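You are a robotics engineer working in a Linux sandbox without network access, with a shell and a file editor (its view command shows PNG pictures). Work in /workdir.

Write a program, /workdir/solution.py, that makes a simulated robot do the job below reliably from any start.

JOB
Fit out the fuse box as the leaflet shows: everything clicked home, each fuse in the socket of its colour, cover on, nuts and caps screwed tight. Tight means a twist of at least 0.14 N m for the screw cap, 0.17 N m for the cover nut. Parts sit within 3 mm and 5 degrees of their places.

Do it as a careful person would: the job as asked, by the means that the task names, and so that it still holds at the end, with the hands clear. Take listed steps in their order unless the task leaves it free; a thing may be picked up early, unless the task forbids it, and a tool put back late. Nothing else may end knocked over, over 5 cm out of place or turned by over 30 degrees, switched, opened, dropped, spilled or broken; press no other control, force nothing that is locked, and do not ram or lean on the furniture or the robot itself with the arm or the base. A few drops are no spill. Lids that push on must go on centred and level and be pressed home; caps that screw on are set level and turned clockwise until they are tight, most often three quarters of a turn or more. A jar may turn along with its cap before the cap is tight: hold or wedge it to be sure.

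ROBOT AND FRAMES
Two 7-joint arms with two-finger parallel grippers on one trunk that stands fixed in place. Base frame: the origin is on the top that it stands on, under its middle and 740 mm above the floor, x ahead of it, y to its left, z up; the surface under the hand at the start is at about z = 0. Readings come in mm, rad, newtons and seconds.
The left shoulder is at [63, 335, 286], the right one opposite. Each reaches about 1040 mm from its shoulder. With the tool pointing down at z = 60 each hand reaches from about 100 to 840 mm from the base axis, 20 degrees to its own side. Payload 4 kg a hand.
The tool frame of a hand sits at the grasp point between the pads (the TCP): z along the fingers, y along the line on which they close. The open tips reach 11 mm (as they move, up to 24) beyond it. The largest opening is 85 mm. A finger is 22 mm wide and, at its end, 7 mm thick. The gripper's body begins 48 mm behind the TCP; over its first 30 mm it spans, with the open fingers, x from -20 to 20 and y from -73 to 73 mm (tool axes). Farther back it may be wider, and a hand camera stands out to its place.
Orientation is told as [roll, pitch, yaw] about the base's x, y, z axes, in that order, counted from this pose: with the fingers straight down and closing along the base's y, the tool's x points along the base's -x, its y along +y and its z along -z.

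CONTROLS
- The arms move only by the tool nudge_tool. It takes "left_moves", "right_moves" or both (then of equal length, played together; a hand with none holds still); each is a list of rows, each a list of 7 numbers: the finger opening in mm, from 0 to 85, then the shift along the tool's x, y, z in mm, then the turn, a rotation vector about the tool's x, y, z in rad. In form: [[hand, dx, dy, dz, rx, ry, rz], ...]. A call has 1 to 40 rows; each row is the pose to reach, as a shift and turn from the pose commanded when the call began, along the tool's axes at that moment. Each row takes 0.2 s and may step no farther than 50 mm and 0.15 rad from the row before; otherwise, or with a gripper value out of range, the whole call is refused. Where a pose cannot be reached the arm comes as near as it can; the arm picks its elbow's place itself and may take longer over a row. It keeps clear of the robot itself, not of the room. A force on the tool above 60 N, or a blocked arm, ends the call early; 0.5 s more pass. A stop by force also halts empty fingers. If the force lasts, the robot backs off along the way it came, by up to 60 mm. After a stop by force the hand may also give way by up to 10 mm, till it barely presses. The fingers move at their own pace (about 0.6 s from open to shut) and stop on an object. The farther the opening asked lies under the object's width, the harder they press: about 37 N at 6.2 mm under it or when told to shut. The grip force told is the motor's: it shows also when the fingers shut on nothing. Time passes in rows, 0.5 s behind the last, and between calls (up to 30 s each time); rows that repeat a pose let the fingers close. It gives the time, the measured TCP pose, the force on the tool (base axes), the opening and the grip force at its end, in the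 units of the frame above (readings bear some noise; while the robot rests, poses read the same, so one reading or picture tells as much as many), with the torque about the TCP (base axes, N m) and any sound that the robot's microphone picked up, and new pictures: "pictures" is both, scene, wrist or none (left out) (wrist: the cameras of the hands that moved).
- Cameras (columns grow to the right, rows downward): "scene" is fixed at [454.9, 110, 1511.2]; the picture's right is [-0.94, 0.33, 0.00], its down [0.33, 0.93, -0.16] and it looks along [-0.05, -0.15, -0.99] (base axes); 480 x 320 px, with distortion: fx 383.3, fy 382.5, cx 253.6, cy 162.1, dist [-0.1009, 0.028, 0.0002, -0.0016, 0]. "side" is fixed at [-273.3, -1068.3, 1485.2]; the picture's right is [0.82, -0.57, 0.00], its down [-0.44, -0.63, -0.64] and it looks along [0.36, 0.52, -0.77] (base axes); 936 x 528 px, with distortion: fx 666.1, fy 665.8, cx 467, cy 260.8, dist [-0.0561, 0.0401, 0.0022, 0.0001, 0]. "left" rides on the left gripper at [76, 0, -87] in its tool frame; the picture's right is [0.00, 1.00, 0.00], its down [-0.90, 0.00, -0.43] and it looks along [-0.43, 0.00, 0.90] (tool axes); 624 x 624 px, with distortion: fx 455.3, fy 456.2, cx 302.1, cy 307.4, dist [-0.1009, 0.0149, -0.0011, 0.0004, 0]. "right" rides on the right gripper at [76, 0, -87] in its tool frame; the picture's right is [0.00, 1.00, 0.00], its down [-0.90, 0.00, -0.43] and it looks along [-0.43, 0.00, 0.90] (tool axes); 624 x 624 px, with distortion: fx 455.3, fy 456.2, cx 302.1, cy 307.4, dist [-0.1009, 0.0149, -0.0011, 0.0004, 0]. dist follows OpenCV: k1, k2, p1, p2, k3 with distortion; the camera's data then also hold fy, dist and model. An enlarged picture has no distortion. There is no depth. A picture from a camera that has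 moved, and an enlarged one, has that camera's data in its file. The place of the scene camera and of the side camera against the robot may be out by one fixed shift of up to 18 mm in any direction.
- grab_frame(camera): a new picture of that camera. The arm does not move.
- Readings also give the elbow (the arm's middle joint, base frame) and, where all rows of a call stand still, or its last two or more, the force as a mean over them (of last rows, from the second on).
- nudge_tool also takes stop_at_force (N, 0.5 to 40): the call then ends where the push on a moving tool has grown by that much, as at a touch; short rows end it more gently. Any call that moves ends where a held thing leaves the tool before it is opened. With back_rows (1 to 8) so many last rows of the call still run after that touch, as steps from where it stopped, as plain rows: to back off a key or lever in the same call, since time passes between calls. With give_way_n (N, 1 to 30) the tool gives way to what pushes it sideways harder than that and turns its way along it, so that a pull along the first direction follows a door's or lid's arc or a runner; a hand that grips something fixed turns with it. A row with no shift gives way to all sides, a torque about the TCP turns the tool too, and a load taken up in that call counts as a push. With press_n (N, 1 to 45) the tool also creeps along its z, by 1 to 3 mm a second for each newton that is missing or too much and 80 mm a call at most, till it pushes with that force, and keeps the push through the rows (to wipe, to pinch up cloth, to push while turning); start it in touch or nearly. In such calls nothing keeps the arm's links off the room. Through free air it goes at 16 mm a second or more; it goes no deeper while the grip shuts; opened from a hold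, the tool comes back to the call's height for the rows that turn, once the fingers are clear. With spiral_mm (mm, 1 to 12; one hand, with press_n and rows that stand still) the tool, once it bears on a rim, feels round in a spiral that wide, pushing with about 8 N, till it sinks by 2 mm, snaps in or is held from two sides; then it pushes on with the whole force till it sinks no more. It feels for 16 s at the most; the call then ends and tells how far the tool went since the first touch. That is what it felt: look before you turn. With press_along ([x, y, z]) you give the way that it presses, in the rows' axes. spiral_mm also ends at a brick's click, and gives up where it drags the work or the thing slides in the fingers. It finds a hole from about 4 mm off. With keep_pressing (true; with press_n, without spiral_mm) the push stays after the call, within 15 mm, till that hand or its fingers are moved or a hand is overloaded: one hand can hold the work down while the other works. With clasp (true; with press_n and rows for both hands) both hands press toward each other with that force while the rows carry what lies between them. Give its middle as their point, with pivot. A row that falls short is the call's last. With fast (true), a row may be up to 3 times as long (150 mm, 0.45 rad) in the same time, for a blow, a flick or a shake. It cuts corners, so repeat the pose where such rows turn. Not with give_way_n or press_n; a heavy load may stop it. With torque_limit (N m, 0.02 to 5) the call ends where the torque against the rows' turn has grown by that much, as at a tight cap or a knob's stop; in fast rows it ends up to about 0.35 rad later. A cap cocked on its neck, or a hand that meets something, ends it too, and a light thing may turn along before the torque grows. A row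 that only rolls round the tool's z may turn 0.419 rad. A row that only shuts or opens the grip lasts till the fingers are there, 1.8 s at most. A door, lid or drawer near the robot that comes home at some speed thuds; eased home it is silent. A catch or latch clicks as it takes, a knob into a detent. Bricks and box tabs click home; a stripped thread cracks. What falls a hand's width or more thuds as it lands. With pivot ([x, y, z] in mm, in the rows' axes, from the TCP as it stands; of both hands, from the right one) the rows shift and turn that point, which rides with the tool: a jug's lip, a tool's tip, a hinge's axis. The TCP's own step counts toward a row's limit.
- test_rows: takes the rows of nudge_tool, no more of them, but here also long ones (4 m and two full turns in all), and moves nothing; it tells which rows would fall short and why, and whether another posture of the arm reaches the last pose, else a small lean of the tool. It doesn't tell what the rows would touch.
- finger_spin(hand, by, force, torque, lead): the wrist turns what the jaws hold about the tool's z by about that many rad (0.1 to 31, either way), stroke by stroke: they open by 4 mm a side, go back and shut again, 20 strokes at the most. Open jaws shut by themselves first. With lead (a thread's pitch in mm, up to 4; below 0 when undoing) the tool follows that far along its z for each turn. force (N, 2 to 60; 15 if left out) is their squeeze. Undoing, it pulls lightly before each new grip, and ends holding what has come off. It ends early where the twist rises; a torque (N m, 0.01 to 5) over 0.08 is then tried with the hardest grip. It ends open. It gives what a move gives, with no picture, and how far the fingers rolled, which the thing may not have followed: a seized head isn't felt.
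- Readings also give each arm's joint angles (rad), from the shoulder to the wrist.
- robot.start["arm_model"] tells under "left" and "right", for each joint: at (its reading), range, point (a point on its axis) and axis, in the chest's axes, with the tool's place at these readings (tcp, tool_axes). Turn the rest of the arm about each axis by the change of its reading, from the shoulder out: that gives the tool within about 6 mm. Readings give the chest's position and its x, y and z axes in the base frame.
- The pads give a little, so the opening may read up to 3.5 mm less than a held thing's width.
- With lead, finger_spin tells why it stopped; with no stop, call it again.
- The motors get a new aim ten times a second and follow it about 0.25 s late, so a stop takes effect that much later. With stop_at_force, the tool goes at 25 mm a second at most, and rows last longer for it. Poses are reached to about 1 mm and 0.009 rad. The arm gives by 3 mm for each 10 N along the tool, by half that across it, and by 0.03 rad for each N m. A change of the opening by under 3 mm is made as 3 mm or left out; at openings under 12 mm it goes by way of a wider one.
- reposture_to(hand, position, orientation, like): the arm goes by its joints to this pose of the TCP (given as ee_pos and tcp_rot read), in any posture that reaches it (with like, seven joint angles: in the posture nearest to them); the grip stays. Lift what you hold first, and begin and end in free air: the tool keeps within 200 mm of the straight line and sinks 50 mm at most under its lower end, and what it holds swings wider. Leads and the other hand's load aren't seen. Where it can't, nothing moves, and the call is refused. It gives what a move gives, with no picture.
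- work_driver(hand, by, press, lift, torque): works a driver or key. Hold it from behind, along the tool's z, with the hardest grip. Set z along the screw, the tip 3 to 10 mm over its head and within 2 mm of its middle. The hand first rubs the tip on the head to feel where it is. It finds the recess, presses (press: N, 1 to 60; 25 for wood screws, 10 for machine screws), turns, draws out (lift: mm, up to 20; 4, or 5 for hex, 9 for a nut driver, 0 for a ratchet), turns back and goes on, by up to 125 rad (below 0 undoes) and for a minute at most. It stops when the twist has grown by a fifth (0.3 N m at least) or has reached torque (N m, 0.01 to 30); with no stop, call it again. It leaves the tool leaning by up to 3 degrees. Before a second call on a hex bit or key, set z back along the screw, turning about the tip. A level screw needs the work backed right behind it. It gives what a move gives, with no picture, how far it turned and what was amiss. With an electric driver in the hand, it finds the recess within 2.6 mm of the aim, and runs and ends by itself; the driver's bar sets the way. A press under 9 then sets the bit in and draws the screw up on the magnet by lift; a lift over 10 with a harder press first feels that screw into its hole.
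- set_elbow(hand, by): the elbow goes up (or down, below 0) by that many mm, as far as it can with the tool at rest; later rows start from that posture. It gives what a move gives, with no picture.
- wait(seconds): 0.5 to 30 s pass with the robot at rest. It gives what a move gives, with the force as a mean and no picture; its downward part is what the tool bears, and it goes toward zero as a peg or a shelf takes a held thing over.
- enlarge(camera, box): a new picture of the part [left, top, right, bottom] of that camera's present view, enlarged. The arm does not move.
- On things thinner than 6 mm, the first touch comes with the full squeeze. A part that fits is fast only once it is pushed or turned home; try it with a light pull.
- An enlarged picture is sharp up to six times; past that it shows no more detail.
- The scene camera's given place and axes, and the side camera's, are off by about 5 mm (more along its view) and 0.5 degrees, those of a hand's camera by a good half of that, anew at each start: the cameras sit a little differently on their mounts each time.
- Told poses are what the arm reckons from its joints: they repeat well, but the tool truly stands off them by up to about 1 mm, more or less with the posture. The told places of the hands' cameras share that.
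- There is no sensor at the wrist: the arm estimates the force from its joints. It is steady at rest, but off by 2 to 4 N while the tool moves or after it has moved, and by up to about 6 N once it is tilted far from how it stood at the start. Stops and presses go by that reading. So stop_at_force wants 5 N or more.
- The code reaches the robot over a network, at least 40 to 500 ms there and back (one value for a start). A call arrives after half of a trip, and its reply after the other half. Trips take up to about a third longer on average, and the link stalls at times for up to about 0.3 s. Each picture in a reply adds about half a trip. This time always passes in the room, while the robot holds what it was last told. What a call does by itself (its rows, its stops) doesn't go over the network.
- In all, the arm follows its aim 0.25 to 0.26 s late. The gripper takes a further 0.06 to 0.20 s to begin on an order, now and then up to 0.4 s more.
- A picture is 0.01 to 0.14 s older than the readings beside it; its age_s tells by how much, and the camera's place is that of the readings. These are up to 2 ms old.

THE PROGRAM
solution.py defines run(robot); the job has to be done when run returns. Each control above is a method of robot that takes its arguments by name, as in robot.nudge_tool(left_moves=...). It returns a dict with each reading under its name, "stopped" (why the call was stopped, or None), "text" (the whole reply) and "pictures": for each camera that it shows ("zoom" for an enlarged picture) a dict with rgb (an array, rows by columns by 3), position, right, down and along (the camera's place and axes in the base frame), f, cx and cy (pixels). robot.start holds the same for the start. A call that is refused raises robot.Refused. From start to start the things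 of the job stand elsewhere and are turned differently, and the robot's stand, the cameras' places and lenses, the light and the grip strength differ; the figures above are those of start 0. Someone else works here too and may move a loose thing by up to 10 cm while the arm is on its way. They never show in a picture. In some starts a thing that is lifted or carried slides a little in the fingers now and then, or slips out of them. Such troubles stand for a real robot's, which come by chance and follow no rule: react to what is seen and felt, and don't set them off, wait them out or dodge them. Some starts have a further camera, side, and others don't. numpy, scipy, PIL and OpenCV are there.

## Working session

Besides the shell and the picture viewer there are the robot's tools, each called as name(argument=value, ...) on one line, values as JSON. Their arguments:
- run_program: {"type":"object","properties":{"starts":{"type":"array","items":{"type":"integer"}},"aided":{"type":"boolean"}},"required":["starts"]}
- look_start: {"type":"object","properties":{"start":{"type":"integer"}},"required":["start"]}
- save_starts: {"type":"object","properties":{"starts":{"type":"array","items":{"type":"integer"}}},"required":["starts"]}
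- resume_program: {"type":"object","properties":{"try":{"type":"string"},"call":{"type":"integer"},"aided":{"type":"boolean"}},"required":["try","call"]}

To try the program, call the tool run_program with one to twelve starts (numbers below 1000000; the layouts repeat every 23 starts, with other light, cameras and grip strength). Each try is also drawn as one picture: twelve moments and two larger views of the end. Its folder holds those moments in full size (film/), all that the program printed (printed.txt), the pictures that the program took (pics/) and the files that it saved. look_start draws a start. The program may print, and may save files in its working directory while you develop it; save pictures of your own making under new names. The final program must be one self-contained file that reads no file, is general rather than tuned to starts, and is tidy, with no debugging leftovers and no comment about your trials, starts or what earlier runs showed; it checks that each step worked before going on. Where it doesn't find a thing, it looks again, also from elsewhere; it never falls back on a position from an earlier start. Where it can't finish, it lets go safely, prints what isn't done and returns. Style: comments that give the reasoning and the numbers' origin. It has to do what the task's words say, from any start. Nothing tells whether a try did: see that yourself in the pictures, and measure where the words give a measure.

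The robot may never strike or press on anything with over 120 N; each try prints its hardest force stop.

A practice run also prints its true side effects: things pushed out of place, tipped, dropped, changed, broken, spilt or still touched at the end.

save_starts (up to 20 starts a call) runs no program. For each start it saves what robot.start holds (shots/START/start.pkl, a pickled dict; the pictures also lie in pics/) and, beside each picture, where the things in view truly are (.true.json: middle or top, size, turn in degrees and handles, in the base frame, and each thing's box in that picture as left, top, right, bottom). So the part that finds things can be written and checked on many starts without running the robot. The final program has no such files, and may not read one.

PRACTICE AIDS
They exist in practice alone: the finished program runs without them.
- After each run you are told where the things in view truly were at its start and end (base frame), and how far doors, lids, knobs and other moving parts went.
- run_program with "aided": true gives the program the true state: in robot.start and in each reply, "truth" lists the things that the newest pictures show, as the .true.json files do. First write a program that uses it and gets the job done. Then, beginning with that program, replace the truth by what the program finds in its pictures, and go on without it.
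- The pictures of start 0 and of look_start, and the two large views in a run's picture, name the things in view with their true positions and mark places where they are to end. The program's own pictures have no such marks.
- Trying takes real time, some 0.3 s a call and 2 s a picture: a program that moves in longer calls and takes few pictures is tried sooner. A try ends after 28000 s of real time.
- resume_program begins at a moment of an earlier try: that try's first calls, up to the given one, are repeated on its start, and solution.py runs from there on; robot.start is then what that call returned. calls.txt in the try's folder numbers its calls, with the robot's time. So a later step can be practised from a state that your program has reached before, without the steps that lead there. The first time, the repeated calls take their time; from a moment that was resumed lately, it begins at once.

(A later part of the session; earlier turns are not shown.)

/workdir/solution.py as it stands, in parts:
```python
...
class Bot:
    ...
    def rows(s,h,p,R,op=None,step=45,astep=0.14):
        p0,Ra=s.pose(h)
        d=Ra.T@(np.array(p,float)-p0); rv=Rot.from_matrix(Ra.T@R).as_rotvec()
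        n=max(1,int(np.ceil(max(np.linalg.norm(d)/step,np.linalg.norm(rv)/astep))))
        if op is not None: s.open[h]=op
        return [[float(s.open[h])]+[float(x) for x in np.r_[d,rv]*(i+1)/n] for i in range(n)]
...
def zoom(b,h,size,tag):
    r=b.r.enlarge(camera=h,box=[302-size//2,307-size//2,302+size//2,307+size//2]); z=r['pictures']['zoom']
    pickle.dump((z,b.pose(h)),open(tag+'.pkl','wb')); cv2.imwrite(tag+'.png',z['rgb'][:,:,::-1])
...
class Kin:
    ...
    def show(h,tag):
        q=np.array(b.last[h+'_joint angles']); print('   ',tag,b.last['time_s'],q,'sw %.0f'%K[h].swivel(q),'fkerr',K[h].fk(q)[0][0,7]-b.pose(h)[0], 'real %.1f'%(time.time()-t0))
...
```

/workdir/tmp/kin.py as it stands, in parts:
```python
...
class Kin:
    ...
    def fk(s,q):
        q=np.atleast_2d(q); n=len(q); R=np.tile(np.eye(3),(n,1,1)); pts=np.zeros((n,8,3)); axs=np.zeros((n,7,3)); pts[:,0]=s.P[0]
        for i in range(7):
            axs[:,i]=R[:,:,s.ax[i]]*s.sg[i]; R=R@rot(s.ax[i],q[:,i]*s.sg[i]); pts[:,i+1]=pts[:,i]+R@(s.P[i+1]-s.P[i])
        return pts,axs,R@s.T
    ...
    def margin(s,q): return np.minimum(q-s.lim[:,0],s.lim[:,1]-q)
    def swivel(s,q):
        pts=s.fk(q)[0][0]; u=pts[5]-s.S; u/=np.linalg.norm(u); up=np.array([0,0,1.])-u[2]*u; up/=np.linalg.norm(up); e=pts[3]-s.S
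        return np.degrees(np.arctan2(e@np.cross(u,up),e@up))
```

```bash
cd /workdir; cut -c1-150 runs/006_start0/printed.txt | head -70
```

```text
plan right [ 400. -300.  220.] [0, 0, 0] [-0.84  0.47 -1.28  1.93  0.5   1.12  2.5 ] 29.999999999999996 [0.]
    [ 399.8 -300.   220.2] [-0.004, 0.004, 0.0] None
    rep 15.9 [-0.84  0.47 -1.28  1.93  0.51  1.13  2.5 ] sw 32 fkerr [-0.05 -0.06 -0.08] real 18.1
    [0, 0, -40] 16.8 [-0.77  0.53 -1.2   2.    0.58  1.02  2.43] sw 33 fkerr [-0.36 -0.02  0.14] real 19.9
    [0, 0, -80] 17.7 [-0.7   0.58 -1.11  2.08  0.68  0.9   2.34] sw 33 fkerr [ 0.43 -0.4  -0.13] real 21.0
    [0, 0, 0] 18.8 [-0.84  0.47 -1.28  1.94  0.51  1.11  2.5 ] sw 32 fkerr [0.21 0.17 0.18] real 22.2
    [30, 30, 0] 19.6 [-0.66  0.53 -1.2   1.83  0.54  1.17  2.42] sw 34 fkerr [0.69 0.49 0.75] real 23.2
    [30, 30, 0] 20.5 [-0.67  0.53 -1.21  1.84  0.54  1.16  2.42] sw 34 fkerr [-0.11  0.26 -0.05] real 24.2
time_s: 20.5
left_ee_pos: [456.6, 57.1, 384.8]
left_tcp_rot: [0.0, 0.0, 0.0]
left_force: [-0.6, 0.1, -0.3]
left_wrist_torque: [-0.03, -0.14, -0.07]
left_opening: 85.2
left_finger_force: 0.0
left_joint angles: [0.485, 0.421, -0.201, 1.084, 0.08, 1.644, 2.48]
left_elbow: [213.0, 254.8, 670.7]
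right_ee_pos: [430.4, -270.2, 221.0]
right_tcp_rot: [-0.002, -0.004, 0.0]
right_force: [-1.2, 0.2, 1.4]
right_wrist_torque: [-0.13, -0.24, -0.1]
right_opening: 85.2
right_finger_force: 0.1
right_joint angles: [-0.668, 0.525, -1.206, 1.836, 0.539, 1.159, 2.421]
right_elbow: [215.9, -465.1, 653.0]
right joints allow a turn about the tool's z of: [6.109, -1.396]
chest position: [0.1, 0.1, 285.9]
chest axes: [[1.0, 0.0, 0.0], [0.0, 1.0, 0.0], [0.0, 0.0, 1.0]]
plan right [ 400. -300.  220.] [0, 0, 3.0] [ 0.09  0.18  0.    1.96 -0.    1.   -0.23] 0.0 [0.]
    [ 399.8 -299.8  219.9] [0.002, -0.004, 3.0] None
    rep 29.0 [ 0.08  0.19 -0.    1.96  0.    1.   -0.23] sw 1 fkerr [-0.83 -0.1  -0.5 ] real 33.4
    [0, 0, -40] 29.9 [ 0.08  0.24 -0.    2.04 -0.    0.85 -0.22] sw 1 fkerr [ 0.39 -0.43  0.16] real 35.1
    [0, 0, -80] 30.8 [ 0.08  0.33 -0.    2.09  0.    0.74 -0.23] sw 1 fkerr [-0.26  0.27  0.36] real 36.1
    [0, 0, 0] 31.8 [ 0.08  0.18 -0.    1.97 -0.    0.99 -0.23] sw 1 fkerr [-0.42 -0.08  0.2 ] real 37.3
    [30, 30, 0] 32.8 [ 0.14  0.26 -0.02  1.85  0.01  1.03 -0.31] sw 2 fkerr [0.56 0.47 0.72] real 38.2
    [30, 30, 0] 33.6 [ 0.14  0.26 -0.02  1.86  0.01  1.03 -0.3 ] sw 2 fkerr [-0.1   0.23  0.72] real 39.2
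plan right [ 350. -100.  220.] [0, 0, -1.57] [ 0.67  0.25  0.    1.88 -0.    1.02  0.9 ] 0.0 [0.]
    [349.9 -99.9 219.7] [0.0, -0.002, -1.569] None
    rep 37.9 [ 0.64  0.25 -0.04  1.87  0.01  1.02  0.89] sw 2 fkerr [0.06 0.02 0.45] real 44.3
    [0, 0, -40] 38.8 [ 0.63  0.31 -0.04  1.94  0.02  0.89  0.89] sw 2 fkerr [-0.01  0.36 -0.13] real 45.9
    [0, 0, -80] 39.7 [ 0.63  0.38 -0.05  2.01  0.02  0.76  0.88] sw 2 fkerr [0.03 0.17 0.38] real 47.0
    [0, 0, 0] 40.8 [ 0.62  0.24 -0.06  1.89  0.02  1.01  0.88] sw 2 fkerr [-0.7   0.46  0.52] real 48.3
    [30, 30, 0] 41.6 [ 0.66  0.35 -0.02  1.74  0.01  1.07  0.89] sw 2 fkerr [-0.13  0.08 -0.49] real 49.4
    [30, 30, 0] 42.5 [ 0.66  0.33 -0.02  1.75  0.01  1.06  0.88] sw 2 fkerr [-0.14 -0.11  0.44] real 50.4
plan right [ 350. -300.  220.] [0, 0.7, 1.57] [ 0.67  0.36  0.    2.    0.55  1.31 -2.53] 0.0 [0.]
    [ 349.8 -300.   219.7] [0.005, 0.696, 1.576] None
    rep 53.2 [ 0.69  0.36  0.03  2.    0.55  1.3  -2.51] sw 1 fkerr [0.07 0.72 0.03] real 60.7
    [0, 0, -40] 54.0 [ 0.69  0.44  0.04  2.05  0.56  1.19 -2.6 ] sw 0 fkerr [-0.08  0.02  0.08] real 62.2
    [0, 0, -80] 55.1 [ 0.7   0.53  0.05  2.09  0.59  1.08 -2.66] sw -0 fkerr [-0.49 -0.29  0.24] real 63.5
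    [0, 0, 0] 56.1 [ 0.7   0.36  0.04  2.    0.54  1.3  -2.51] sw 0 fkerr [-0.17 -0.08  0.04] real 64.7
    [30, 30, 0] 57.0 [ 0.69  0.44  0.02  1.86  0.53  1.36 -2.5 ] sw 1 fkerr [ 0.47 -0.13  0.6 ] real 65.8
    [30, 30, 0] 57.9 [ 0.69  0.44  0.02  1.87  0.54  1.36 -2.51] sw 1 fkerr [-0.13 -0.08 -0.36] real 66.8
plan right [ 400. -400.  300.] [0, 0, 2.0] [-0.21  0.11  0.    1.76 -0.    1.27 -0.93] 0.0 [0.]
    [ 399.6 -400.3  299.5] [0.004, 0.002, 1.995] None
    rep 63.3 [-0.11  0.11  0.1   1.77 -0.01  1.27 -0.93] sw 0 fkerr [-0.05  0.12  0.75] real 72.1
    [0, 0, -40] 64.2 [-0.19  0.15  0.02  1.85 -0.01  1.14 -0.92] sw 1 fkerr [0.02 0.23 0.3 ] real 73.7
    [0, 0, -80] 65.0 [-0.19  0.19  0.02  1.94 -0.01  1.   -0.92] sw 1 fkerr [0.47 0.4  0.59] real 74.7
    [0, 0, 0] 66.3 [-0.18  0.11  0.03  1.77  0.    1.26 -0.94] sw 1 fkerr [0.28 0.18 0.08] real 75.9
    [30, 30, 0] 67.9 [-0.12  0.17 -0.01  1.69 -0.01  1.28 -1.02] sw 1 fkerr [-0.14  0.59  0.2 ] real 77.5
    [30, 30, 0] 69.5 [-0.11  0.17 -0.01  1.7   0.01  1.28 -1.04] sw 1 fkerr [-0.04  0.07  0.26] real 79.1
plan left [380. 267. 250.] [0, 0, 1.57] [ 0.19  0.11  0.    1.94 -0.    1.09  1.38] 0.0 [0.]
    [379.7 267.2 250. ] [-0.002, -0.002, 1.573] None
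    rep 73.5 [ 0.24  0.11  0.05  1.94 -0.    1.09  1.38] sw -1 fkerr [-0.16  0.42  0.08] real 84.0
    [0, 0, -40] 74.4 [ 0.23  0.17  0.04  2.02 -0.01  0.96  1.39] sw -1 fkerr [ 0.24  0.43 -0.38] real 85.2
    [0, 0, -80] 75.3 [ 0.18  0.24 -0.01  2.09 -0.01  0.82  1.39] sw -1 fkerr [-0.19  0.65 -0.31] real 86.3
    [0, 0, 0] 76.4 [ 0.17  0.11 -0.01  1.94 -0.01  1.09  1.39] sw -1 fkerr [-0.3   0.06 -0.21] real 88.0
    [30, 30, 0] 77.2 [0.11 0.17 0.02 1.86 0.   1.11 1.49] sw -1 fkerr [0.37 0.25 0.37] real 89.1
    [30, 30, 0] 78.1 [0.12 0.17 0.02 1.87 0.   1.11 1.48] sw -1 fkerr [0.1  0.23 0.45] real 90.2
plan left [330.   0. 250.] [0, 0, 3.1] [ 0.88  0.33  0.    1.64 -0.    1.17 -0.84] 0.0 [0.]
    [330.    0.  250.2] [-0.002, 0.005, 3.1] None
```

```bash
cd /workdir; mkdir -p src data; cat > tmp/mot.py <<'E'
import numpy as np, cv2, pickle, json, time
from scipy.spatial.transform import Rotation as Rot
np.set_printoptions(precision=2,suppress=True,linewidth=150)
R0=np.diag([-1.,1.,-1.])
def rpy2R(r): return Rot.from_euler('xyz',r).as_matrix()@R0
def R2rpy(R): return Rot.from_matrix(R@R0.T).as_euler('xyz')
CAMP=np.array([76.,0,-87]); CAMR=np.array([[0,1,0],[-0.9031,0,-0.4295],[-0.4295,0,0.9031]]).T
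def campose(target,dist,yaw,lean):
    R=rpy2R([0,0.4439-lean,yaw]); along=R@CAMR[:,2]
    return np.array(target,float)-dist*along-R@CAMP,R
class Bot:
    def __init__(s,robot,start=None):
        s.r=robot; s.last=robot.start; s.K={h:Kin(start or robot.start,h) for h in('left','right')}
        s.open={h:85. for h in s.K}; s.t0=time.time(); s.shots={}
    def pose(s,h): return np.array(s.last[h+'_ee_pos'],float), rpy2R(s.last[h+'_tcp_rot'])
    def q(s,h): return np.array(s.last[h+'_joint angles'])
    def ik(s,h,p,R):
        K=s.K[h]; q,_=K.ik(np.array(p,float),R,np.zeros(1))
        q=q[np.abs(q[:,2])<1]
        ok=K.margin(q).min(1)>0.03
        if not ok.any(): return None
        q=q[ok]; return q[np.abs(q[:,4]).argmin()]
    def natural(s,h,xy):
        d=np.array(xy[:2])-s.K[h].S[:2]; return np.arctan2(d[1],d[0])+np.pi
    def rep(s,h,p,R):
        q=s.ik(h,p,R); s.last=s.r.reposture_to(hand=h,position=[float(x) for x in p],orientation=R2rpy(R).tolist(),like=q.tolist()); s.log(h,'rep')
    def log(s,h,tag):
        L=s.last; print('%.1f/%.0f'%(L['time_s'],time.time()-s.t0),tag,h[0],L[h+'_ee_pos'],L[h+'_tcp_rot'],'F',L[h+'_force'],'op',L[h+'_opening'],L[h+'_finger_force'],'sw %.0f'%s.K[h].swivel(s.q(h)),L['stopped'] or '',{k:v for k,v in L.items() if not k.startswith(('left_','right_','chest')) and k not in('text','pictures','time_s','stopped','truth') and 'joints allow' not in k} or '')
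    def play(s,h,P,Rs,hold=0,**k):
        for i in range(0,len(P),40-hold):
            p0,Ra=s.pose(h); rows=[]; prev=np.zeros(3)
            for p,R in zip(P[i:i+40-hold],Rs[i:i+40-hold]):
                rv=Rot.from_matrix(Ra.T@R).as_rotvec(); a=np.linalg.norm(rv)
                if a>1e-6:
                    alt=rv*(1-2*np.pi/a)
                    if np.linalg.norm(alt-prev)<np.linalg.norm(rv-prev): rv=alt
                prev=rv; rows.append([float(s.open[h])]+np.r_[Ra.T@(p-p0),rv].tolist())
            s.last=s.r.nudge_tool(**{h+'_moves':rows+[rows[-1]]*hold},**k)
        return s.last
    def line(s,h,p,R=None,op=None,step=45,hold=0,tag='line',**k):
        p0,Ra=s.pose(h); p=np.array(p,float); R=Ra if R is None else R
        if op is not None: s.open[h]=op
        rv=Rot.from_matrix(Ra.T@R).as_rotvec(); n=max(1,int(np.ceil(max(np.linalg.norm(p-p0)/step,np.linalg.norm(rv)/0.14))))
        t=(np.arange(n)+1)/n
        s.play(h,[p0+(p-p0)*x for x in t],[Ra@Rot.from_rotvec(rv*x).as_matrix() for x in t],hold,**k); s.log(h,tag); return s.last
    def move(s,h,p,R,op=None,speed=1.,**k):
        K=s.K[h]; p=np.array(p,float); p0,Ra=s.pose(h); q1=s.ik(h,p,R); q0=s.ik(h,p0,Ra)
        if q1 is None: print('unreachable',h,p); return None
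        if q0 is None: q0=s.q(h)
        if op is not None: s.open[h]=op
        def path(n):
            t=np.linspace(0,1,n+1)[:,None]; pts,_,Rs=K.fk(q0+(q1-q0)*t); P=pts[:,7]
            P=P+(1-t)*(p0-P[0])+t*(p-P[-1]); Rs[-1]=R; Rs[0]=Ra
            return P,Rs
        for n in range(1,200):
            P,Rs=path(n); rv=Rot.from_matrix(Ra.T@Rs).as_rotvec()
            if np.linalg.norm(np.diff(P,axis=0),axis=1).max()<48*speed and Rot.from_matrix(Rs[:-1].transpose(0,2,1)@Rs[1:]).magnitude().max()<0.13*speed and np.abs(q1-q0).max()/n<0.5: break
        if speed>1: k['fast']=True
        s.play(h,P[1:],Rs[1:],**k); s.log(h,'move n=%d dq=%.2f'%(n,np.abs(s.q(h)-q1).max())); return s.last
    def keep(s,h,tag,pic=None):
        pic=pic or s.last['pictures'][h]; s.shots[tag]=dict(pic=pic,hand=h,pose=s.pose(h),q=s.q(h),opening=s.last[h+'_opening'],allq={a:s.q(a) for a in s.K}); pickle.dump(s.shots,open('shots.pkl','wb'))
    def zoom(s,h,size,tag):
        z=s.r.enlarge(camera=h,box=[302-size//2,307-size//2,302+size//2,307+size//2])['pictures']['zoom']; s.keep(h,tag,z)
E
cat tmp/kin.py tmp/mot.py > solution.py; cat >> solution.py <<'E'
def run(robot):
    b=Bot(robot)
    for h in('left','right'):
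        p,R=b.pose(h); p[2]=420; d=p[:2]-b.K[h].S[:2]; az=np.arctan2(d[1],d[0])
        yaw=az+np.pi+(-2.4 if b.q(h)[6]*b.K[h].sg[6]<0 else 2.4)
        c=[(abs(b.ik(h,p,rpy2R([0,0,y]))[6]-b.q(h)[6]),y) for y in(az+np.pi+2.4,az+np.pi-2.4) if b.ik(h,p,rpy2R([0,0,y])) is not None]
        b.rep(h,p,rpy2R([0,0,min(c)[1]]))
    def view(h,xy,tag,turn=0,H=620,lean=0):
        p,R=campose([*xy,0],H,b.natural(h,xy)+turn,lean)
        if b.move(h,p,R,speed=2,pictures='wrist'): b.keep(h,tag)
    view('right',(430,-580),'R2')
    view('right',(200,-560),'R4')
    view('right',(400,-260),'R1')
    view('right',(150,-120),'R3')
    view('right',(400,-450),'R5')
    view('left',(330,30),'L1')
    view('left',(150,120),'L3')
    view('left',(430,330),'L2')
    view('left',(250,330),'L4',1.57)
    view('left',(250,330),'L5',-1.57)
E
```

```text
(no output)
```

run_program(starts=[1,16,20])

```text
start 1: the program ran to its end; ended at 21 s after 10 calls; force stops 0; side effects: none; picture: runs/007_start1/film.png
truly, at the start (base frame, mm): bottle fuse middle [477.0, -1.0, 25.0], turned -14.0 degrees; bottle fuse middle [552.0, -402.0, 25.0], turned 10.0 degrees; bottle fuse middle [270.0, -346.0, 25.0], turned -57.0 degrees; bottle fuse middle [234.0, -238.0, 25.0], turned 129.0 degrees; fuse box cover middle [334.0, 345.0, 35.0], turned -98.0 degrees; screw cap middle [470.0, -251.0, 17.0], turned -18.0 degrees; screw cap middle [543.0, -245.0, 17.0], turned -65.0 degrees; screw cap middle [291.0, -255.0, 17.0], turned 175.0 degrees; screw cap middle [618.0, -273.0, 17.0], turned 108.0 degrees; main switch middle [162.0, -415.0, 18.0], turned -24.0 degrees; earth-leakage breaker middle [118.0, -64.0, 18.0], turned 179.0 degrees; staircase timer middle [473.0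, -492.0, 18.0], turned -67.0 degrees; bell transformer middle [47.0, -171.0, 18.0], turned 97.0 degrees; neutral bar middle [480.0, -383.0, 7.0], turned -71.0 degrees; earth bar middle [149.0, -202.0, 7.0], turned 177.0 degrees; cable grommet middle [73.0, 250.0, 13.0], turned 44.0 degrees
truly, at the end (base frame, mm): bottle fuse middle [477.0, -1.0, 25.0], turned -14.0 degrees; bottle fuse middle [552.0, -402.0, 25.0], turned 10.0 degrees; bottle fuse middle [270.0, -346.0, 25.0], turned -57.0 degrees; bottle fuse middle [234.0, -238.0, 25.0], turned 129.0 degrees; fuse box cover middle [334.0, 345.0, 35.0], turned -98.0 degrees; screw cap middle [470.0, -251.0, 17.0], turned -18.0 degrees; screw cap middle [543.0, -245.0, 17.0], turned -65.0 degrees; screw cap middle [291.0, -255.0, 17.0], turned 175.0 degrees; screw cap middle [618.0, -273.0, 17.0], turned 108.0 degrees; main switch middle [162.0, -415.0, 18.0], turned -24.0 degrees; earth-leakage breaker middle [118.0, -64.0, 18.0], turned 179.0 degrees; staircase timer middle [473.0, -492.0, 18.0], turned -67.0 degrees; bell transformer middle [47.0, -171.0, 18.0], turned 97.0 degrees; neutral bar middle [480.0, -383.0, 7.0], turned -71.0 degrees; earth bar middle [149.0, -202.0, 7.0], turned 177.0 degrees; cable grommet middle [73.0, 250.0, 13.0], turned 44.0 degrees
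2.0/2 rep l [402.8, 221.8, 420.5] [0.0, -0.004, 0.438] F [-0.8, 0.8, -0.9] op 85.1 0.1 sw -2  
5.7/6 rep r [493.6, -229.4, 420.2] [0.002, -0.002, -0.511] F [-0.3, -0.6, 0.6] op 85.1 0.0 sw 2  
9.1/12 move n=13 dq=0.37 r [403.1, -563.2, 508.6] [0.002, 0.444, 2.543] F [-1.8, 0.3, 1.1] op 85.1 0.1 sw 4  
10.4/15 move n=3 dq=0.63 r [183.5, -533.5, 509.8] [0.003, 0.447, 2.122] F [-2.2, -1.0, 1.7] op 85.1 0.0 sw 28  
12.2/19 move n=5 dq=0.12 r [370.0, -266.0, 510.1] [0.002, 0.443, -2.939] F [-2.7, -1.2, 0.7] op 85.1 0.1 sw -2  
13.6/22 move n=4 dq=0.68 r [136.8, -148.6, 509.8] [0.003, 0.457, -1.976] F [0.2, 1.1, 2.2] op 85.1 0.0 sw -34  
15.5/25 move n=6 dq=0.22 r [371.8, -439.7, 507.8] [0.002, 0.436, 2.806] F [-2.4, -0.1, 1.1] op 85.1 0.0 sw 6  
18.4/30 move n=8 dq=0.83 l [309.1, 52.9, 508.6] [0.005, 0.439, 2.309] F [-0.2, 0.7, 0.1] op 85.1 0.1 sw 13  
19.8/33 move n=3 dq=0.91 l [137.6, 150.2, 508.0] [-0.009, 0.454, 1.969] F [-1.7, 0.0, 0.3] op 85.1 0.1 sw 45  
21.4/36 move n=5 dq=0.27 l [400.0, 329.7, 507.5] [0.0, 0.428, 3.14] F [-0.8, 0.2, 0.2] op 85.1 0.0 sw 5  
unreachable left [249.98 298.74 508.81]
unreachable left [249.98 361.26 508.81]

start 16: the program crashed; ended at 2 s after 1 calls; force stops 0; side effects: none; picture: runs/007_start16/film.png
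truly, at the start (base frame, mm): bottle fuse middle [468.0, 45.0, 25.0], turned -124.0 degrees; bottle fuse middle [483.0, -146.0, 25.0], turned -94.0 degrees; bottle fuse middle [357.0, -264.0, 25.0], turned -85.0 degrees; bottle fuse middle [463.0, -225.0, 25.0], turned -65.0 degrees; fuse box cover middle [328.0, 601.0, 35.0], turned 159.0 degrees; screw cap middle [549.0, -68.0, 17.0], turned -134.0 degrees; screw cap middle [355.0, -207.0, 17.0], turned 137.0 degrees; screw cap middle [439.0, -303.0, 17.0], turned 79.0 degrees; screw cap middle [45.0, -74.0, 17.0], turned 80.0 degrees; main switch middle [250.0, -108.0, 18.0], turned -58.0 degrees; earth-leakage breaker middle [76.0, 188.0, 18.0], turned 27.0 degrees; staircase timer middle [133.0, 35.0, 18.0], turned -133.0 degrees; bell transformer middle [172.0, -228.0, 18.0], turned 65.0 degrees; neutral bar middle [284.0, -242.0, 7.0], turned -177.0 degrees; earth bar middle [277.0, 20.0, 7.0], turned 52.0 degrees; cable grommet middle [72.0, 426.0, 13.0], turned 55.0 degrees
truly, at the end (base frame, mm): bottle fuse middle [468.0, 45.0, 25.0], turned -124.0 degrees; bottle fuse middle [483.0, -146.0, 25.0], turned -94.0 degrees; bottle fuse middle [357.0, -264.0, 25.0], turned -85.0 degrees; bottle fuse middle [463.0, -225.0, 25.0], turned -65.0 degrees; fuse box cover middle [328.0, 601.0, 35.0], turned 159.0 degrees; screw cap middle [549.0, -68.0, 17.0], turned -134.0 degrees; screw cap middle [355.0, -207.0, 17.0], turned 137.0 degrees; screw cap middle [439.0, -303.0, 17.0], turned 79.0 degrees; screw cap middle [45.0, -74.0, 17.0], turned 80.0 degrees; main switch middle [250.0, -108.0, 18.0], turned -58.0 degrees; earth-leakage breaker middle [76.0, 188.0, 18.0], turned 27.0 degrees; staircase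 timer middle [133.0, 35.0, 18.0], turned -133.0 degrees; bell transformer middle [172.0, -228.0, 18.0], turned 65.0 degrees; neutral bar middle [284.0, -242.0, 7.0], turned -177.0 degrees; earth bar middle [277.0, 20.0, 7.0], turned 52.0 degrees; cable grommet middle [72.0, 426.0, 13.0], turned 55.0 degrees
2.2/2 rep l [433.1, 453.7, 420.2] [0.0, -0.002, -0.421] F [0.2, 0.7, -0.4] op 85.2 0.1 sw -1  
Traceback (most recent call last):
  File "solution.py", line 117, in run
    b.rep(h,p,rpy2R([0,0,min(c)[1]]))
                         ~~~^^^
ValueError: min() iterable argument is empty

start 20: the program ran to its end; ended at 25 s after 10 calls; force stops 0; side effects: none; picture: runs/007_start20/film.png
truly, at the start (base frame, mm): bottle fuse middle [309.0, -629.0, 25.0], turned -88.0 degrees; bottle fuse middle [139.0, -403.0, 25.0], turned 10.0 degrees; bottle fuse middle [-32.0, -379.0, 25.0], turned 62.0 degrees; bottle fuse middle [382.0, -471.0, 25.0], turned -90.0 degrees; fuse box cover middle [271.0, 212.0, 35.0], turned -71.0 degrees; screw cap middle [358.0, -362.0, 17.0], turned 176.0 degrees; screw cap middle [517.0, -461.0, 17.0], turned 93.0 degrees; screw cap middle [225.0, -673.0, 17.0], turned 146.0 degrees; screw cap middle [226.0, -546.0, 17.0], turned -84.0 degrees; main switch middle [127.0, -509.0, 38.0], turned -90.0 degrees; earth-leakage breaker middle [227.0, -419.0, 18.0], turned 166.0 degrees; staircase timer middle [133.0, -682.0, 18.0], turned 109.0 degrees; bell transformer middle [400.0, -678.0, 18.0], turned 158.0 degrees; neutral bar middle [-33.0, -541.0, 7.0], turned -154.0 degrees; earth bar middle [-29.0, -256.0, 7.0], turned 119.0 degrees; cable grommet middle [-100.0, -71.0, 13.0], turned 165.0 degrees
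truly, at the end (base frame, mm): bottle fuse middle [309.0, -629.0, 25.0], turned -88.0 degrees; bottle fuse middle [139.0, -403.0, 25.0], turned 10.0 degrees; bottle fuse middle [-32.0, -379.0, 25.0], turned 62.0 degrees; bottle fuse middle [382.0, -471.0, 25.0], turned -90.0 degrees; fuse box cover middle [271.0, 212.0, 35.0], turned -71.0 degrees; screw cap middle [358.0, -362.0, 17.0], turned 176.0 degrees; screw cap middle [517.0, -461.0, 17.0], turned 93.0 degrees; screw cap middle [225.0, -673.0, 17.0], turned 146.0 degrees; screw cap middle [226.0, -546.0, 17.0], turned -84.0 degrees; main switch middle [127.0, -509.0, 38.0], turned -90.0 degrees; earth-leakage breaker middle [227.0, -419.0, 18.0], turned 166.0 degrees; staircase timer middle [133.0, -682.0, 18.0], turned 109.0 degrees; bell transformer middle [400.0, -678.0, 18.0], turned 158.0 degrees; neutral bar middle [-33.0, -541.0, 7.0], turned -154.0 degrees; earth bar middle [-29.0, -256.0, 7.0], turned 119.0 degrees; cable grommet middle [-100.0, -71.0, 13.0], turned 165.0 degrees
1.4/2 rep l [458.2, -28.9, 419.3] [0.0, 0.0, 0.007] F [-0.4, 2.6, -0.7] op 85.1 0.2 sw -1  
4.0/4 rep r [409.4, -563.1, 419.6] [0.0, 0.004, 0.152] F [-1.4, 0.9, -0.5] op 85.1 0.1 sw 1  
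7.4/10 move n=10 dq=0.13 r [404.0, -562.1, 509.2] [0.0, 0.445, 2.548] F [0.4, 1.5, 0.2] op 85.1 0.0 sw 1  
9.0/13 move n=3 dq=0.15 r [183.8, -533.0, 508.1] [-0.009, 0.454, 2.114] F [1.6, 0.6, 1.5] op 85.1 0.1 sw 8  
11.9/18 move n=5 dq=0.61 r [368.9, -267.5, 508.4] [-0.005, 0.436, -2.935] F [-1.2, 1.1, 1.0] op 85.1 0.1 sw -15  
14.7/22 move n=4 dq=1.12 r [138.2, -146.4, 509.6] [0.002, 0.445, -1.98] F [-1.3, -0.1, 0.2] op 85.1 0.1 sw -55  
17.1/27 move n=6 dq=0.28 r [371.5, -440.2, 507.8] [-0.003, 0.44, 2.801] F [-1.5, -0.1, 1.5] op 85.1 0.0 sw -5  
20.7/32 move n=10 dq=0.06 l [309.1, 52.7, 508.4] [0.003, 0.445, 2.307] F [1.0, 3.3, -0.8] op 85.1 0.0 sw -0  
22.9/37 move n=3 dq=0.37 l [280.8, 49.9, 507.7] [0.009, 0.426, 2.262] F [0.9, 2.2, 0.1] op 85.1 0.1 sw 1 stopped in row 2 (left hand): the arm was blocked (upper arm on something outside); the commanded pose is now the measured one {'the left upper arm leant on something, up to 58 N': '', 'hardest press of base, trunk or arm so far': '45 N', 'stops so far': 1, 'stopped in row 2 (left hand)': 'the arm was blocked (upper arm on something outside); the commanded pose is now the measured one'}
24.6/40 move n=4 dq=0.65 l [353.9, 141.5, 506.2] [0.009, 0.429, 2.578] F [1.5, 2.5, -0.5] op 85.1 0.0 sw -3 stopped in row 3 (left hand): the arm was blocked; the commanded pose is now the measured one {'the left upper arm leant on something, up to 26 N': '', 'hardest press of base, trunk or arm so far': '45 N', 'stops so far': 2, 'stopped in row 3 (left hand)': 'the arm was blocked; the commanded pose is now the measured one'}
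unreachable left [249.98 298.74 508.81]
unreachable left [249.98 361.26 508.81]
```

```bash
cd /workdir; ls runs; cut -c1-170 runs/*_start16/printed.txt
```

```text
003_start0
004_start1
005_start0
006_start0
007_start1
007_start16
007_start20
2.2/2 rep l [433.1, 453.7, 420.2] [0.0, -0.002, -0.421] F [0.2, 0.7, -0.4] op 85.2 0.1 sw -1  
Traceback (most recent call last):
  File "solution.py", line 117, in run
    b.rep(h,p,rpy2R([0,0,min(c)[1]]))
                         ~~~^^^
ValueError: min() iterable argument is empty
```

```bash
cd /workdir; cat > tmp/show.py <<'E'
import sys, pickle, cv2, numpy as np
# show.py out ncols size run:tag,tag ...
out=sys.argv[1]; nc=int(sys.argv[2]); sz=int(sys.argv[3]); ims=[]
for a in sys.argv[4:]:
    run,_,tags=a.partition(':'); S=pickle.load(open(f'runs/{run}/shots.pkl','rb'))
    for t in (tags.split(',') if tags else S):
        im=S[t]['pic']['rgb'][:,:,::-1]; im=cv2.resize(im,(sz,sz*im.shape[0]//im.shape[1]),interpolation=cv2.INTER_AREA)
        c=np.zeros((sz,sz,3),np.uint8); c[:im.shape[0]]=im; cv2.putText(c,f'{run} {t}',(4,14),0,0.5,(0,255,255),1); ims.append(c)
while len(ims)%nc: ims.append(np.zeros_like(ims[0]))
cv2.imwrite(out,np.vstack([np.hstack(ims[i:i+nc]) for i in range(0,len(ims),nc)]))
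E
python3 tmp/show.py tmp/m.png 3 560 007_start1:R1,R3,L2 007_start20:R3,R4,L1
```

```text
(no output)
```

View /workdir/tmp/m.png

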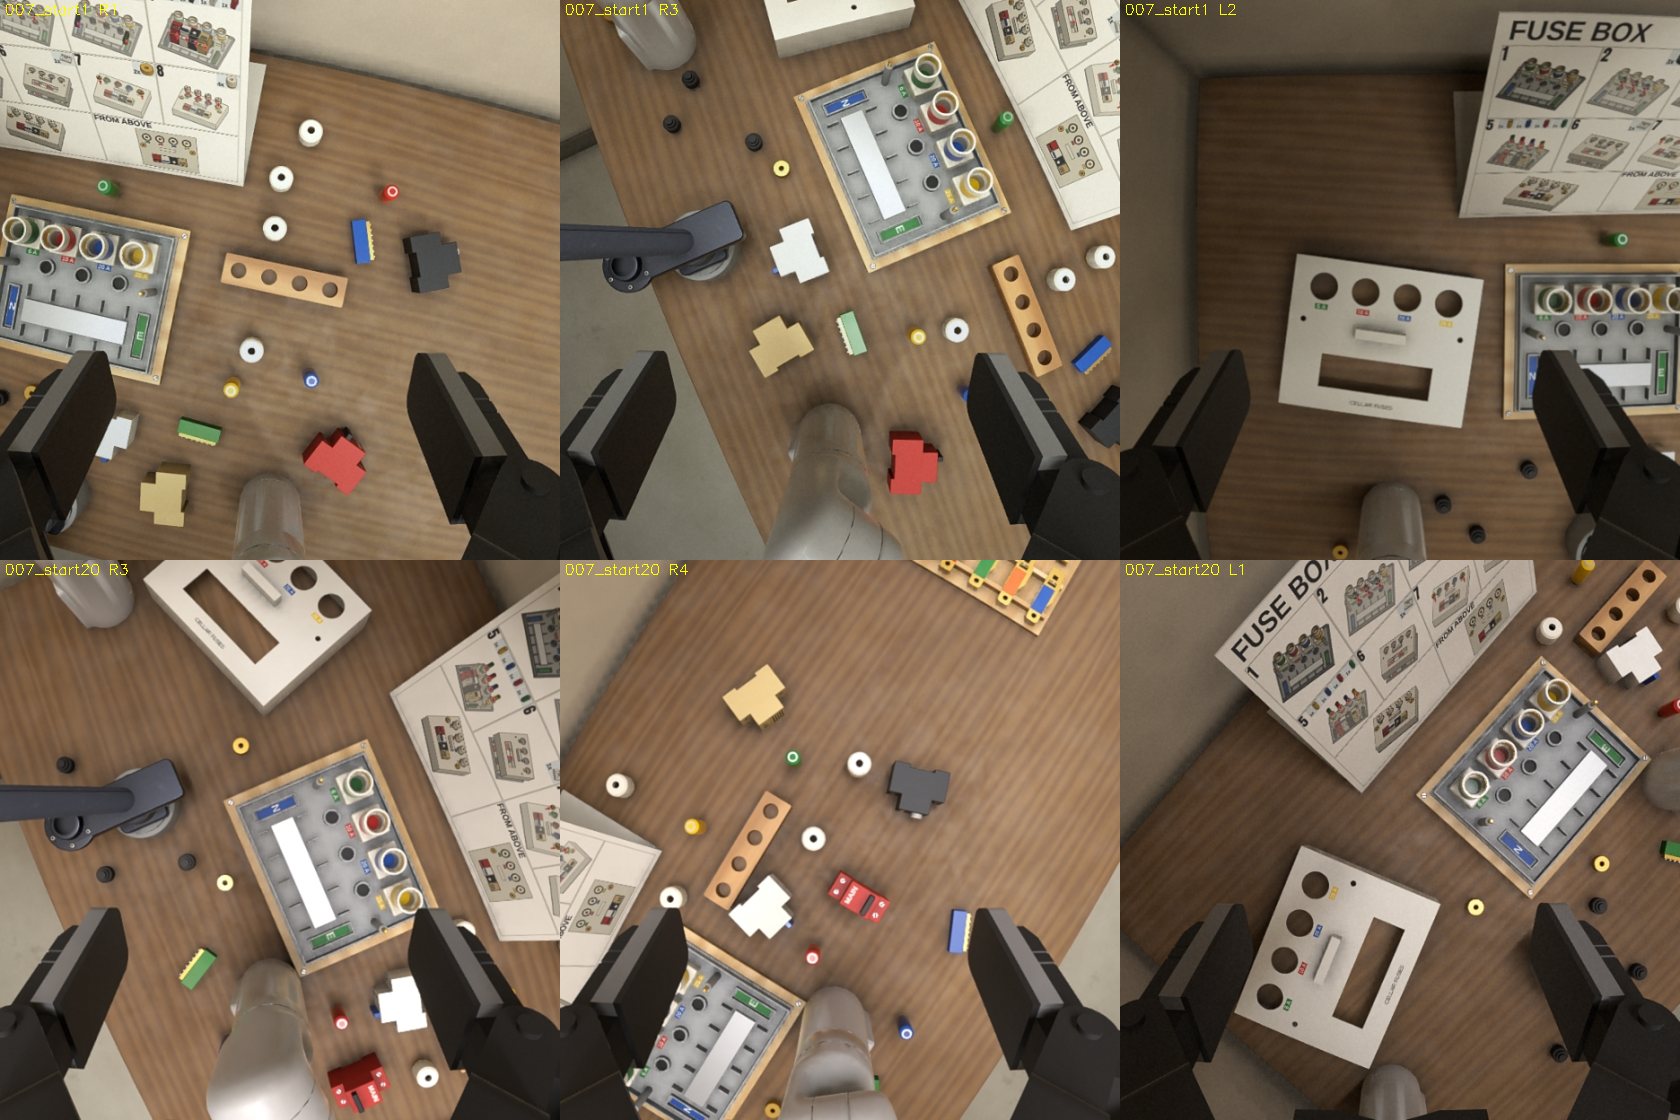

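```bash
cd /workdir; cat tmp/kin.py tmp/mot.py > solution.py; cat >> solution.py <<'E'
def run(robot):
    b=Bot(robot)
    b.rep('right',[427,-395,337],rpy2R([0,0,0.6]))
    b.rep('left',[456,57,385],rpy2R([0,0,0.1]))
    def view(h,tg,dist,yaw,lean,size,tag):
        p,R=campose(tg,dist,yaw,lean)
        if b.move(h,p,R,speed=2):
            if size: b.zoom(h,size,tag)
            else: b.keep(h,tag,robot.grab_frame(camera=h)['pictures'][h])
    b.move('right',[380,-480,300],rpy2R([0,0,2.7]),speed=2)
    B=[368,-35,20]
    view('left',B,400,0.5,0,0,'box1')
    view('left',B,380,1.57,0,0,'box2')
    view('left',B,380,1.57,-0.6,400,'box3')
    view('left',B,380,3.14,-0.6,400,'box4')
    view('left',B,350,3.14,0,0,'box5')
    view('left',B,380,2.4,0.4,400,'box6')
    view('left',B,380,-1.57,0,0,'box7')
    view('left',[410,-8,60],220,3.14,-0.2,200,'sock')
    view('left',[341,-336,25],380,2.0,-0.85,104,'fuse')
    view('left',[304,-253,17],380,2.0,-0.9,104,'cap')
    view('left',[380,267,50],420,3.14,0,420,'cov1')
    view('left',[380,267,50],420,-1.6,-0.4,420,'cov2')
    view('left',[380,267,50],420,2.0,-0.3,420,'cov3')
    b.move('left',[400,330,350],rpy2R([0,0,3.14]),speed=2)
    view('right',[129,8,13],300,-1.2,-0.9,104,'grom')
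    view('right',[199,15,5],300,-1.4,-0.9,104,'nut')
    view('right',[380,267,50],520,-2.0,-0.9,360,'cov4')
    b.move('right',[400,-330,350],rpy2R([0,0,-2.5]),speed=2)
    view('right',[0,0,350],600,-0.7,-1.2,0,'mast')
    b.move('right',[400,-330,350],rpy2R([0,0,-2.5]),speed=2)
    view('right',[400,330,450],500,-1.57,-1.45,0,'grip1')
    b.line('left',[400,330,350],op=25,hold=4)
    b.move('left',[400,330,350],rpy2R([0,0,1.57]),speed=2)
    b.keep('right','grip2',robot.grab_frame(camera='right')['pictures']['right'])
    b.move('right',[500,-650,200],rpy2R([0,0,2.6]),speed=2)
    for op in (85,64,45,25,0):
        b.line('right',[500,-660,40],op=op,hold=3)
        b.line('right',[500,-660,0],step=2,stop_at_force=6)
        b.last=robot.wait(seconds=0.5); b.log('right','wait')
        b.line('right',[500,-660,40])
E
```

```text
(no output)
```

run_program(starts=[0])

```text
start 0: the program ran to its end; ended at 102 s after 58 calls; force stops 0; side effects: none; picture: runs/008_start0/film.png
truly, at the start (base frame, mm): bottle fuse middle [518.0, -553.0, 25.0], turned -115.0 degrees; bottle fuse middle [341.0, -336.0, 25.0], turned 7.0 degrees; bottle fuse middle [427.0, -522.0, 25.0], turned 135.0 degrees; bottle fuse middle [226.0, -461.0, 25.0], turned 143.0 degrees; fuse box cover middle [380.0, 267.0, 35.0], turned -90.0 degrees; screw cap middle [534.0, -198.0, 17.0], turned 4.0 degrees; screw cap middle [304.0, -253.0, 17.0], turned 141.0 degrees; screw cap middle [375.0, -271.0, 17.0], turned 158.0 degrees; screw cap middle [517.0, -368.0, 17.0], turned -155.0 degrees; main switch middle [325.0, -406.0, 38.0], turned -105.0 degrees; earth-leakage breaker middle [337.0, -534.0, 18.0], turned 85.0 degrees; staircase timer middle [677.0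, -311.0, 18.0], turned -161.0 degrees; bell transformer middle [182.0, -281.0, 18.0], turned -60.0 degrees; neutral bar middle [194.0, -160.0, 7.0], turned -126.0 degrees; earth bar middle [205.0, -51.0, 7.0], turned -73.0 degrees; cable grommet middle [129.0, 8.0, 13.0], turned -136.0 degrees
truly, at the end (base frame, mm): bottle fuse middle [518.0, -553.0, 25.0], turned -115.0 degrees; bottle fuse middle [341.0, -336.0, 25.0], turned 7.0 degrees; bottle fuse middle [427.0, -522.0, 25.0], turned 135.0 degrees; bottle fuse middle [226.0, -461.0, 25.0], turned 143.0 degrees; fuse box cover middle [380.0, 267.0, 35.0], turned -90.0 degrees; screw cap middle [534.0, -198.0, 17.0], turned 4.0 degrees; screw cap middle [304.0, -253.0, 17.0], turned 141.0 degrees; screw cap middle [375.0, -271.0, 17.0], turned 158.0 degrees; screw cap middle [517.0, -368.0, 17.0], turned -155.0 degrees; main switch middle [325.0, -406.0, 38.0], turned -105.0 degrees; earth-leakage breaker middle [337.0, -534.0, 18.0], turned 85.0 degrees; staircase timer middle [677.0, -311.0, 18.0], turned -161.0 degrees; bell transformer middle [182.0, -281.0, 18.0], turned -60.0 degrees; neutral bar middle [194.0, -160.0, 7.0], turned -126.0 degrees; earth bar middle [205.0, -51.0, 7.0], turned -73.0 degrees; cable grommet middle [129.0, 8.0, 13.0], turned -136.0 degrees
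 [500.4, -659.8, 40.0] [0.001, -0.002, 2.602] F [-0.1, 0.1, 1.4] op 63.9 0.1 sw 59  {'stops so far': 1}
83.5/93 line r [498.9, -660.4, 39.7] [0.003, -0.002, 2.602] F [-0.1, -0.1, 1.9] op 45.2 0.1 sw 59  {'stops so far': 1}
86.7/95 line r [500.2, -659.7, 21.7] [0.001, -0.002, 2.602] F [-0.5, 0.4, 3.3] op 45.2 0.0 sw 60 stopped in row 12 (right hand): the force on the tool changed by as much as was asked; the commanded pose now lies on the row's line, as far along as the tool got {'stops so far': 1, 'stopped in row 12 (right hand)': "the force on the tool changed by as much as was asked; the commanded pose now lies on the row's line, as far along as the tool got"}
87.8/96 wait r [500.4, -659.7, 21.7] [0.001, -0.002, 2.602] F [-0.1, 0.4, 2.8] op 45.2 0.1 sw 60  {'stops so far': 1}
88.7/96 line r [499.8, -660.9, 40.6] [0.003, 0.0, 2.6] F [0.0, 0.6, 1.5] op 45.2 0.0 sw 59  {'stops so far': 1}
90.2/97 line r [500.2, -659.8, 39.4] [0.003, 0.0, 2.602] F [-0.2, 0.5, 1.7] op 25.2 0.1 sw 59  {'stops so far': 1}
93.1/99 line r [499.9, -659.4, 24.0] [0.001, -0.002, 2.602] F [-0.7, 0.2, 2.4] op 25.2 0.1 sw 59 stopped in row 11 (right hand): the force on the tool changed by as much as was asked; the commanded pose now lies on the row's line, as far along as the tool got {'stops so far': 1, 'stopped in row 11 (right hand)': "the force on the tool changed by as much as was asked; the commanded pose now lies on the row's line, as far along as the tool got"}
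94.3/100 wait r [500.0, -659.6, 24.0] [0.001, 0.0, 2.602] F [-0.5, 0.3, 2.1] op 25.2 0.6 sw 59  {'stops so far': 1}
95.3/101 line r [499.8, -660.1, 39.6] [0.001, 0.0, 2.6] F [-1.7, 1.0, 0.2] op 25.2 0.1 sw 58  {'stops so far': 1}
97.0/102 line r [499.6, -659.5, 40.6] [0.001, -0.002, 2.602] F [-2.0, 0.7, 0.6] op 0.0 28.1 sw 58  {'stops so far': 1}
99.8/105 line r [500.0, -660.1, 24.0] [0.001, -0.002, 2.602] F [-2.0, 0.6, 2.3] op 0.0 27.8 sw 58 stopped in row 11 (right hand): the force on the tool changed by as much as was asked; the commanded pose now lies on the row's line, as far along as the tool got {'stops so far': 1, 'stopped in row 11 (right hand)': "the force on the tool changed by as much as was asked; the commanded pose now lies on the row's line, as far along as the tool got"}
101.0/106 wait r [500.2, -660.2, 24.0] [0.001, -0.002, 2.602] F [-1.9, 0.4, 2.1] op 0.0 28.0 sw 58  {'stops so far': 1}
101.9/107 line r [500.3, -659.6, 40.0] [0.001, 0.0, 2.602] F [-1.3, -0.2, 1.0] op 0.0 28.1 sw 58  {'stops so far': 1}
```

```bash
cd /workdir; grep -v "line r" runs/008_start0/printed.txt | cut -c1-190 | head -34; python3 tmp/show.py tmp/m.png 4 480 008_start0:sock,fuse,cap,grom,nut,mast,grip1,grip2,cov4,box3,box4,cov2
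```

```text
3.4/3 rep r [427.0, -395.2, 337.4] [0.003, 0.0, 0.602] F [-1.2, 0.3, -0.3] op 85.2 0.1 sw 1  
4.7/4 rep l [455.8, 56.8, 385.4] [-0.002, 0.002, 0.098] F [0.7, -1.9, -0.8] op 85.2 0.0 sw -2  
7.4/7 move n=9 dq=1.46 r [379.8, -479.9, 299.4] [-0.004, 0.005, 2.698] F [-1.6, -0.2, 1.6] op 85.2 0.1 sw 37  
8.7/8 move n=3 dq=0.05 l [396.5, -20.3, 308.7] [0.001, 0.438, 0.503] F [-0.2, -2.1, 3.2] op 85.2 0.0 sw -4  
10.8/11 move n=5 dq=0.13 l [367.1, -3.0, 289.1] [0.007, 0.448, 1.58] F [0.3, -1.1, -1.7] op 85.2 0.1 sw 1  
13.1/15 move n=4 dq=0.50 l [369.6, 141.1, 224.4] [-0.012, 1.044, 1.553] F [1.5, -1.2, -0.1] op 85.2 0.1 sw -15  
18.9/22 move n=21 dq=0.71 l [226.3, 37.5, 201.7] [-0.571, 0.811, 2.759] F [1.3, 0.3, 0.2] op 85.2 0.0 sw 20  {'left hand out of reach, approached as far as the arm can': "row 20 (row 20: the
20.7/25 move n=3 dq=0.57 l [337.5, -34.6, 259.2] [-0.003, 0.436, 3.136] F [-1.2, -1.6, -0.5] op 85.2 0.1 sw 10  
22.9/28 move n=4 dq=0.21 l [423.2, -85.7, 279.3] [-0.002, 0.047, 2.398] F [-2.9, -2.6, -0.8] op 85.2 0.1 sw -9  
26.3/32 move n=10 dq=0.50 l [368.3, -67.0, 288.8] [0.005, 0.443, -1.568] F [0.6, -2.1, 0.4] op 85.2 0.0 sw 20  
28.9/36 move n=8 dq=0.45 l [356.6, -8.0, 161.0] [-0.009, 0.642, 3.133] F [-1.5, -2.0, -0.9] op 85.2 0.1 sw 11  
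unreachable left [ 248.37 -133.61  178.92]
unreachable left [208.29 -43.87 159.6 ]
31.8/39 move n=5 dq=0.84 l [348.5, 267.4, 357.6] [0.005, 0.445, -3.134] F [0.1, -2.3, 0.6] op 85.2 0.0 sw -27  
35.3/43 move n=8 dq=0.89 l [375.1, 119.5, 322.2] [0.004, 0.843, -1.602] F [2.0, -2.3, 1.2] op 85.2 0.0 sw 33  
39.3/48 move n=18 dq=1.85 l [310.6, 325.6, 310.2] [0.576, -0.041, 2.644] F [0.5, -2.1, -0.7] op 85.2 0.1 sw -38 stopped in row 15 (left hand): the arm was blocked; the commanded pose is now 
41.1/51 move n=4 dq=1.15 l [400.2, 330.9, 349.0] [0.0, -0.005, -3.136] F [-0.8, -2.4, 0.1] op 85.2 0.1 sw -16  {'the left upper arm leant on something, up to 7 N': '', 'stops so far': 1}
45.4/55 move n=18 dq=0.10 r [189.5, -147.7, 105.9] [-0.014, 1.342, -1.213] F [-2.1, -1.8, 1.9] op 85.2 0.0 sw 7  {'stops so far': 1}
46.5/57 move n=1 dq=0.11 r [227.7, -150.0, 98.3] [0.036, 1.351, -1.361] F [-0.5, -2.0, 2.3] op 85.2 0.2 sw 7  {'stops so far': 1}
unreachable right [238.65 -41.85 279.63]
52.1/63 move n=22 dq=1.60 r [400.5, -329.4, 350.3] [0.0, -0.005, -2.503] F [-2.2, 0.8, 1.7] op 85.2 0.0 sw 39  {'stops so far': 1}
unreachable right [ 357.12 -300.8   497.99]
53.0/64 move n=1 dq=1.60 r [400.1, -330.5, 349.1] [0.0, -0.005, -2.505] F [-1.7, 1.0, 1.5] op 85.2 0.1 sw 39  {'stops so far': 1}
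57.4/68 move n=16 dq=1.80 r [398.4, -61.1, 466.7] [3.119, 1.243, 1.553] F [-2.7, -3.9, 2.8] op 85.2 0.1 sw 99  {'stops so far': 1}
59.4/71 line l [399.8, 330.3, 349.9] [0.002, -0.003, -3.138] F [-0.3, -2.1, -0.5] op 25.7 0.1 sw -15  {'stops so far': 1}
61.6/73 move n=7 dq=1.63 l [399.7, 330.0, 349.5] [0.0, 0.0, 1.569] F [-1.1, -2.5, 0.6] op 25.7 0.1 sw -41  {'stops so far': 1}
65.9/78 move n=16 dq=1.31 r [498.8, -649.8, 200.1] [0.001, -0.002, 2.602] F [-1.2, -0.5, -0.1] op 85.2 0.0 sw 61  {'stops so far': 1}
73.4/85 wait r [500.1, -660.0, 10.9] [0.001, -0.004, 2.602] F [-0.9, 0.3, 2.0] op 85.2 0.0 sw 60  {'stops so far': 1}
80.8/90 wait r [499.9, -660.1, 17.8] [0.001, -0.002, 2.602] F [-1.2, 0.7, 2.0] op 64.4 0.2 sw 60  {'stops so far': 1}
87.8/96 wait r [500.4, -659.7, 21.7] [0.001, -0.002, 2.602] F [-0.1, 0.4, 2.8] op 45.2 0.1 sw 60  {'stops so far': 1}
94.3/100 wait r [500.0, -659.6, 24.0] [0.001, 0.0, 2.602] F [-0.5, 0.3, 2.1] op 25.2 0.6 sw 59  {'stops so far': 1}
101.0/106 wait r [500.2, -660.2, 24.0] [0.001, -0.002, 2.602] F [-1.9, 0.4, 2.1] op 0.0 28.0 sw 58  {'stops so far': 1}Traceback (most recent call last):
  File "/workdir/tmp/show.py", line 7, in <module>
    im=S[t]['pic']['rgb'][:,:,::-1]; im=cv2.resize(im,(sz,sz*im.shape[0]//im.shape[1]),interpolation=cv2.INTER_AREA)
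       ~^^^
KeyError: 'fuse'
```

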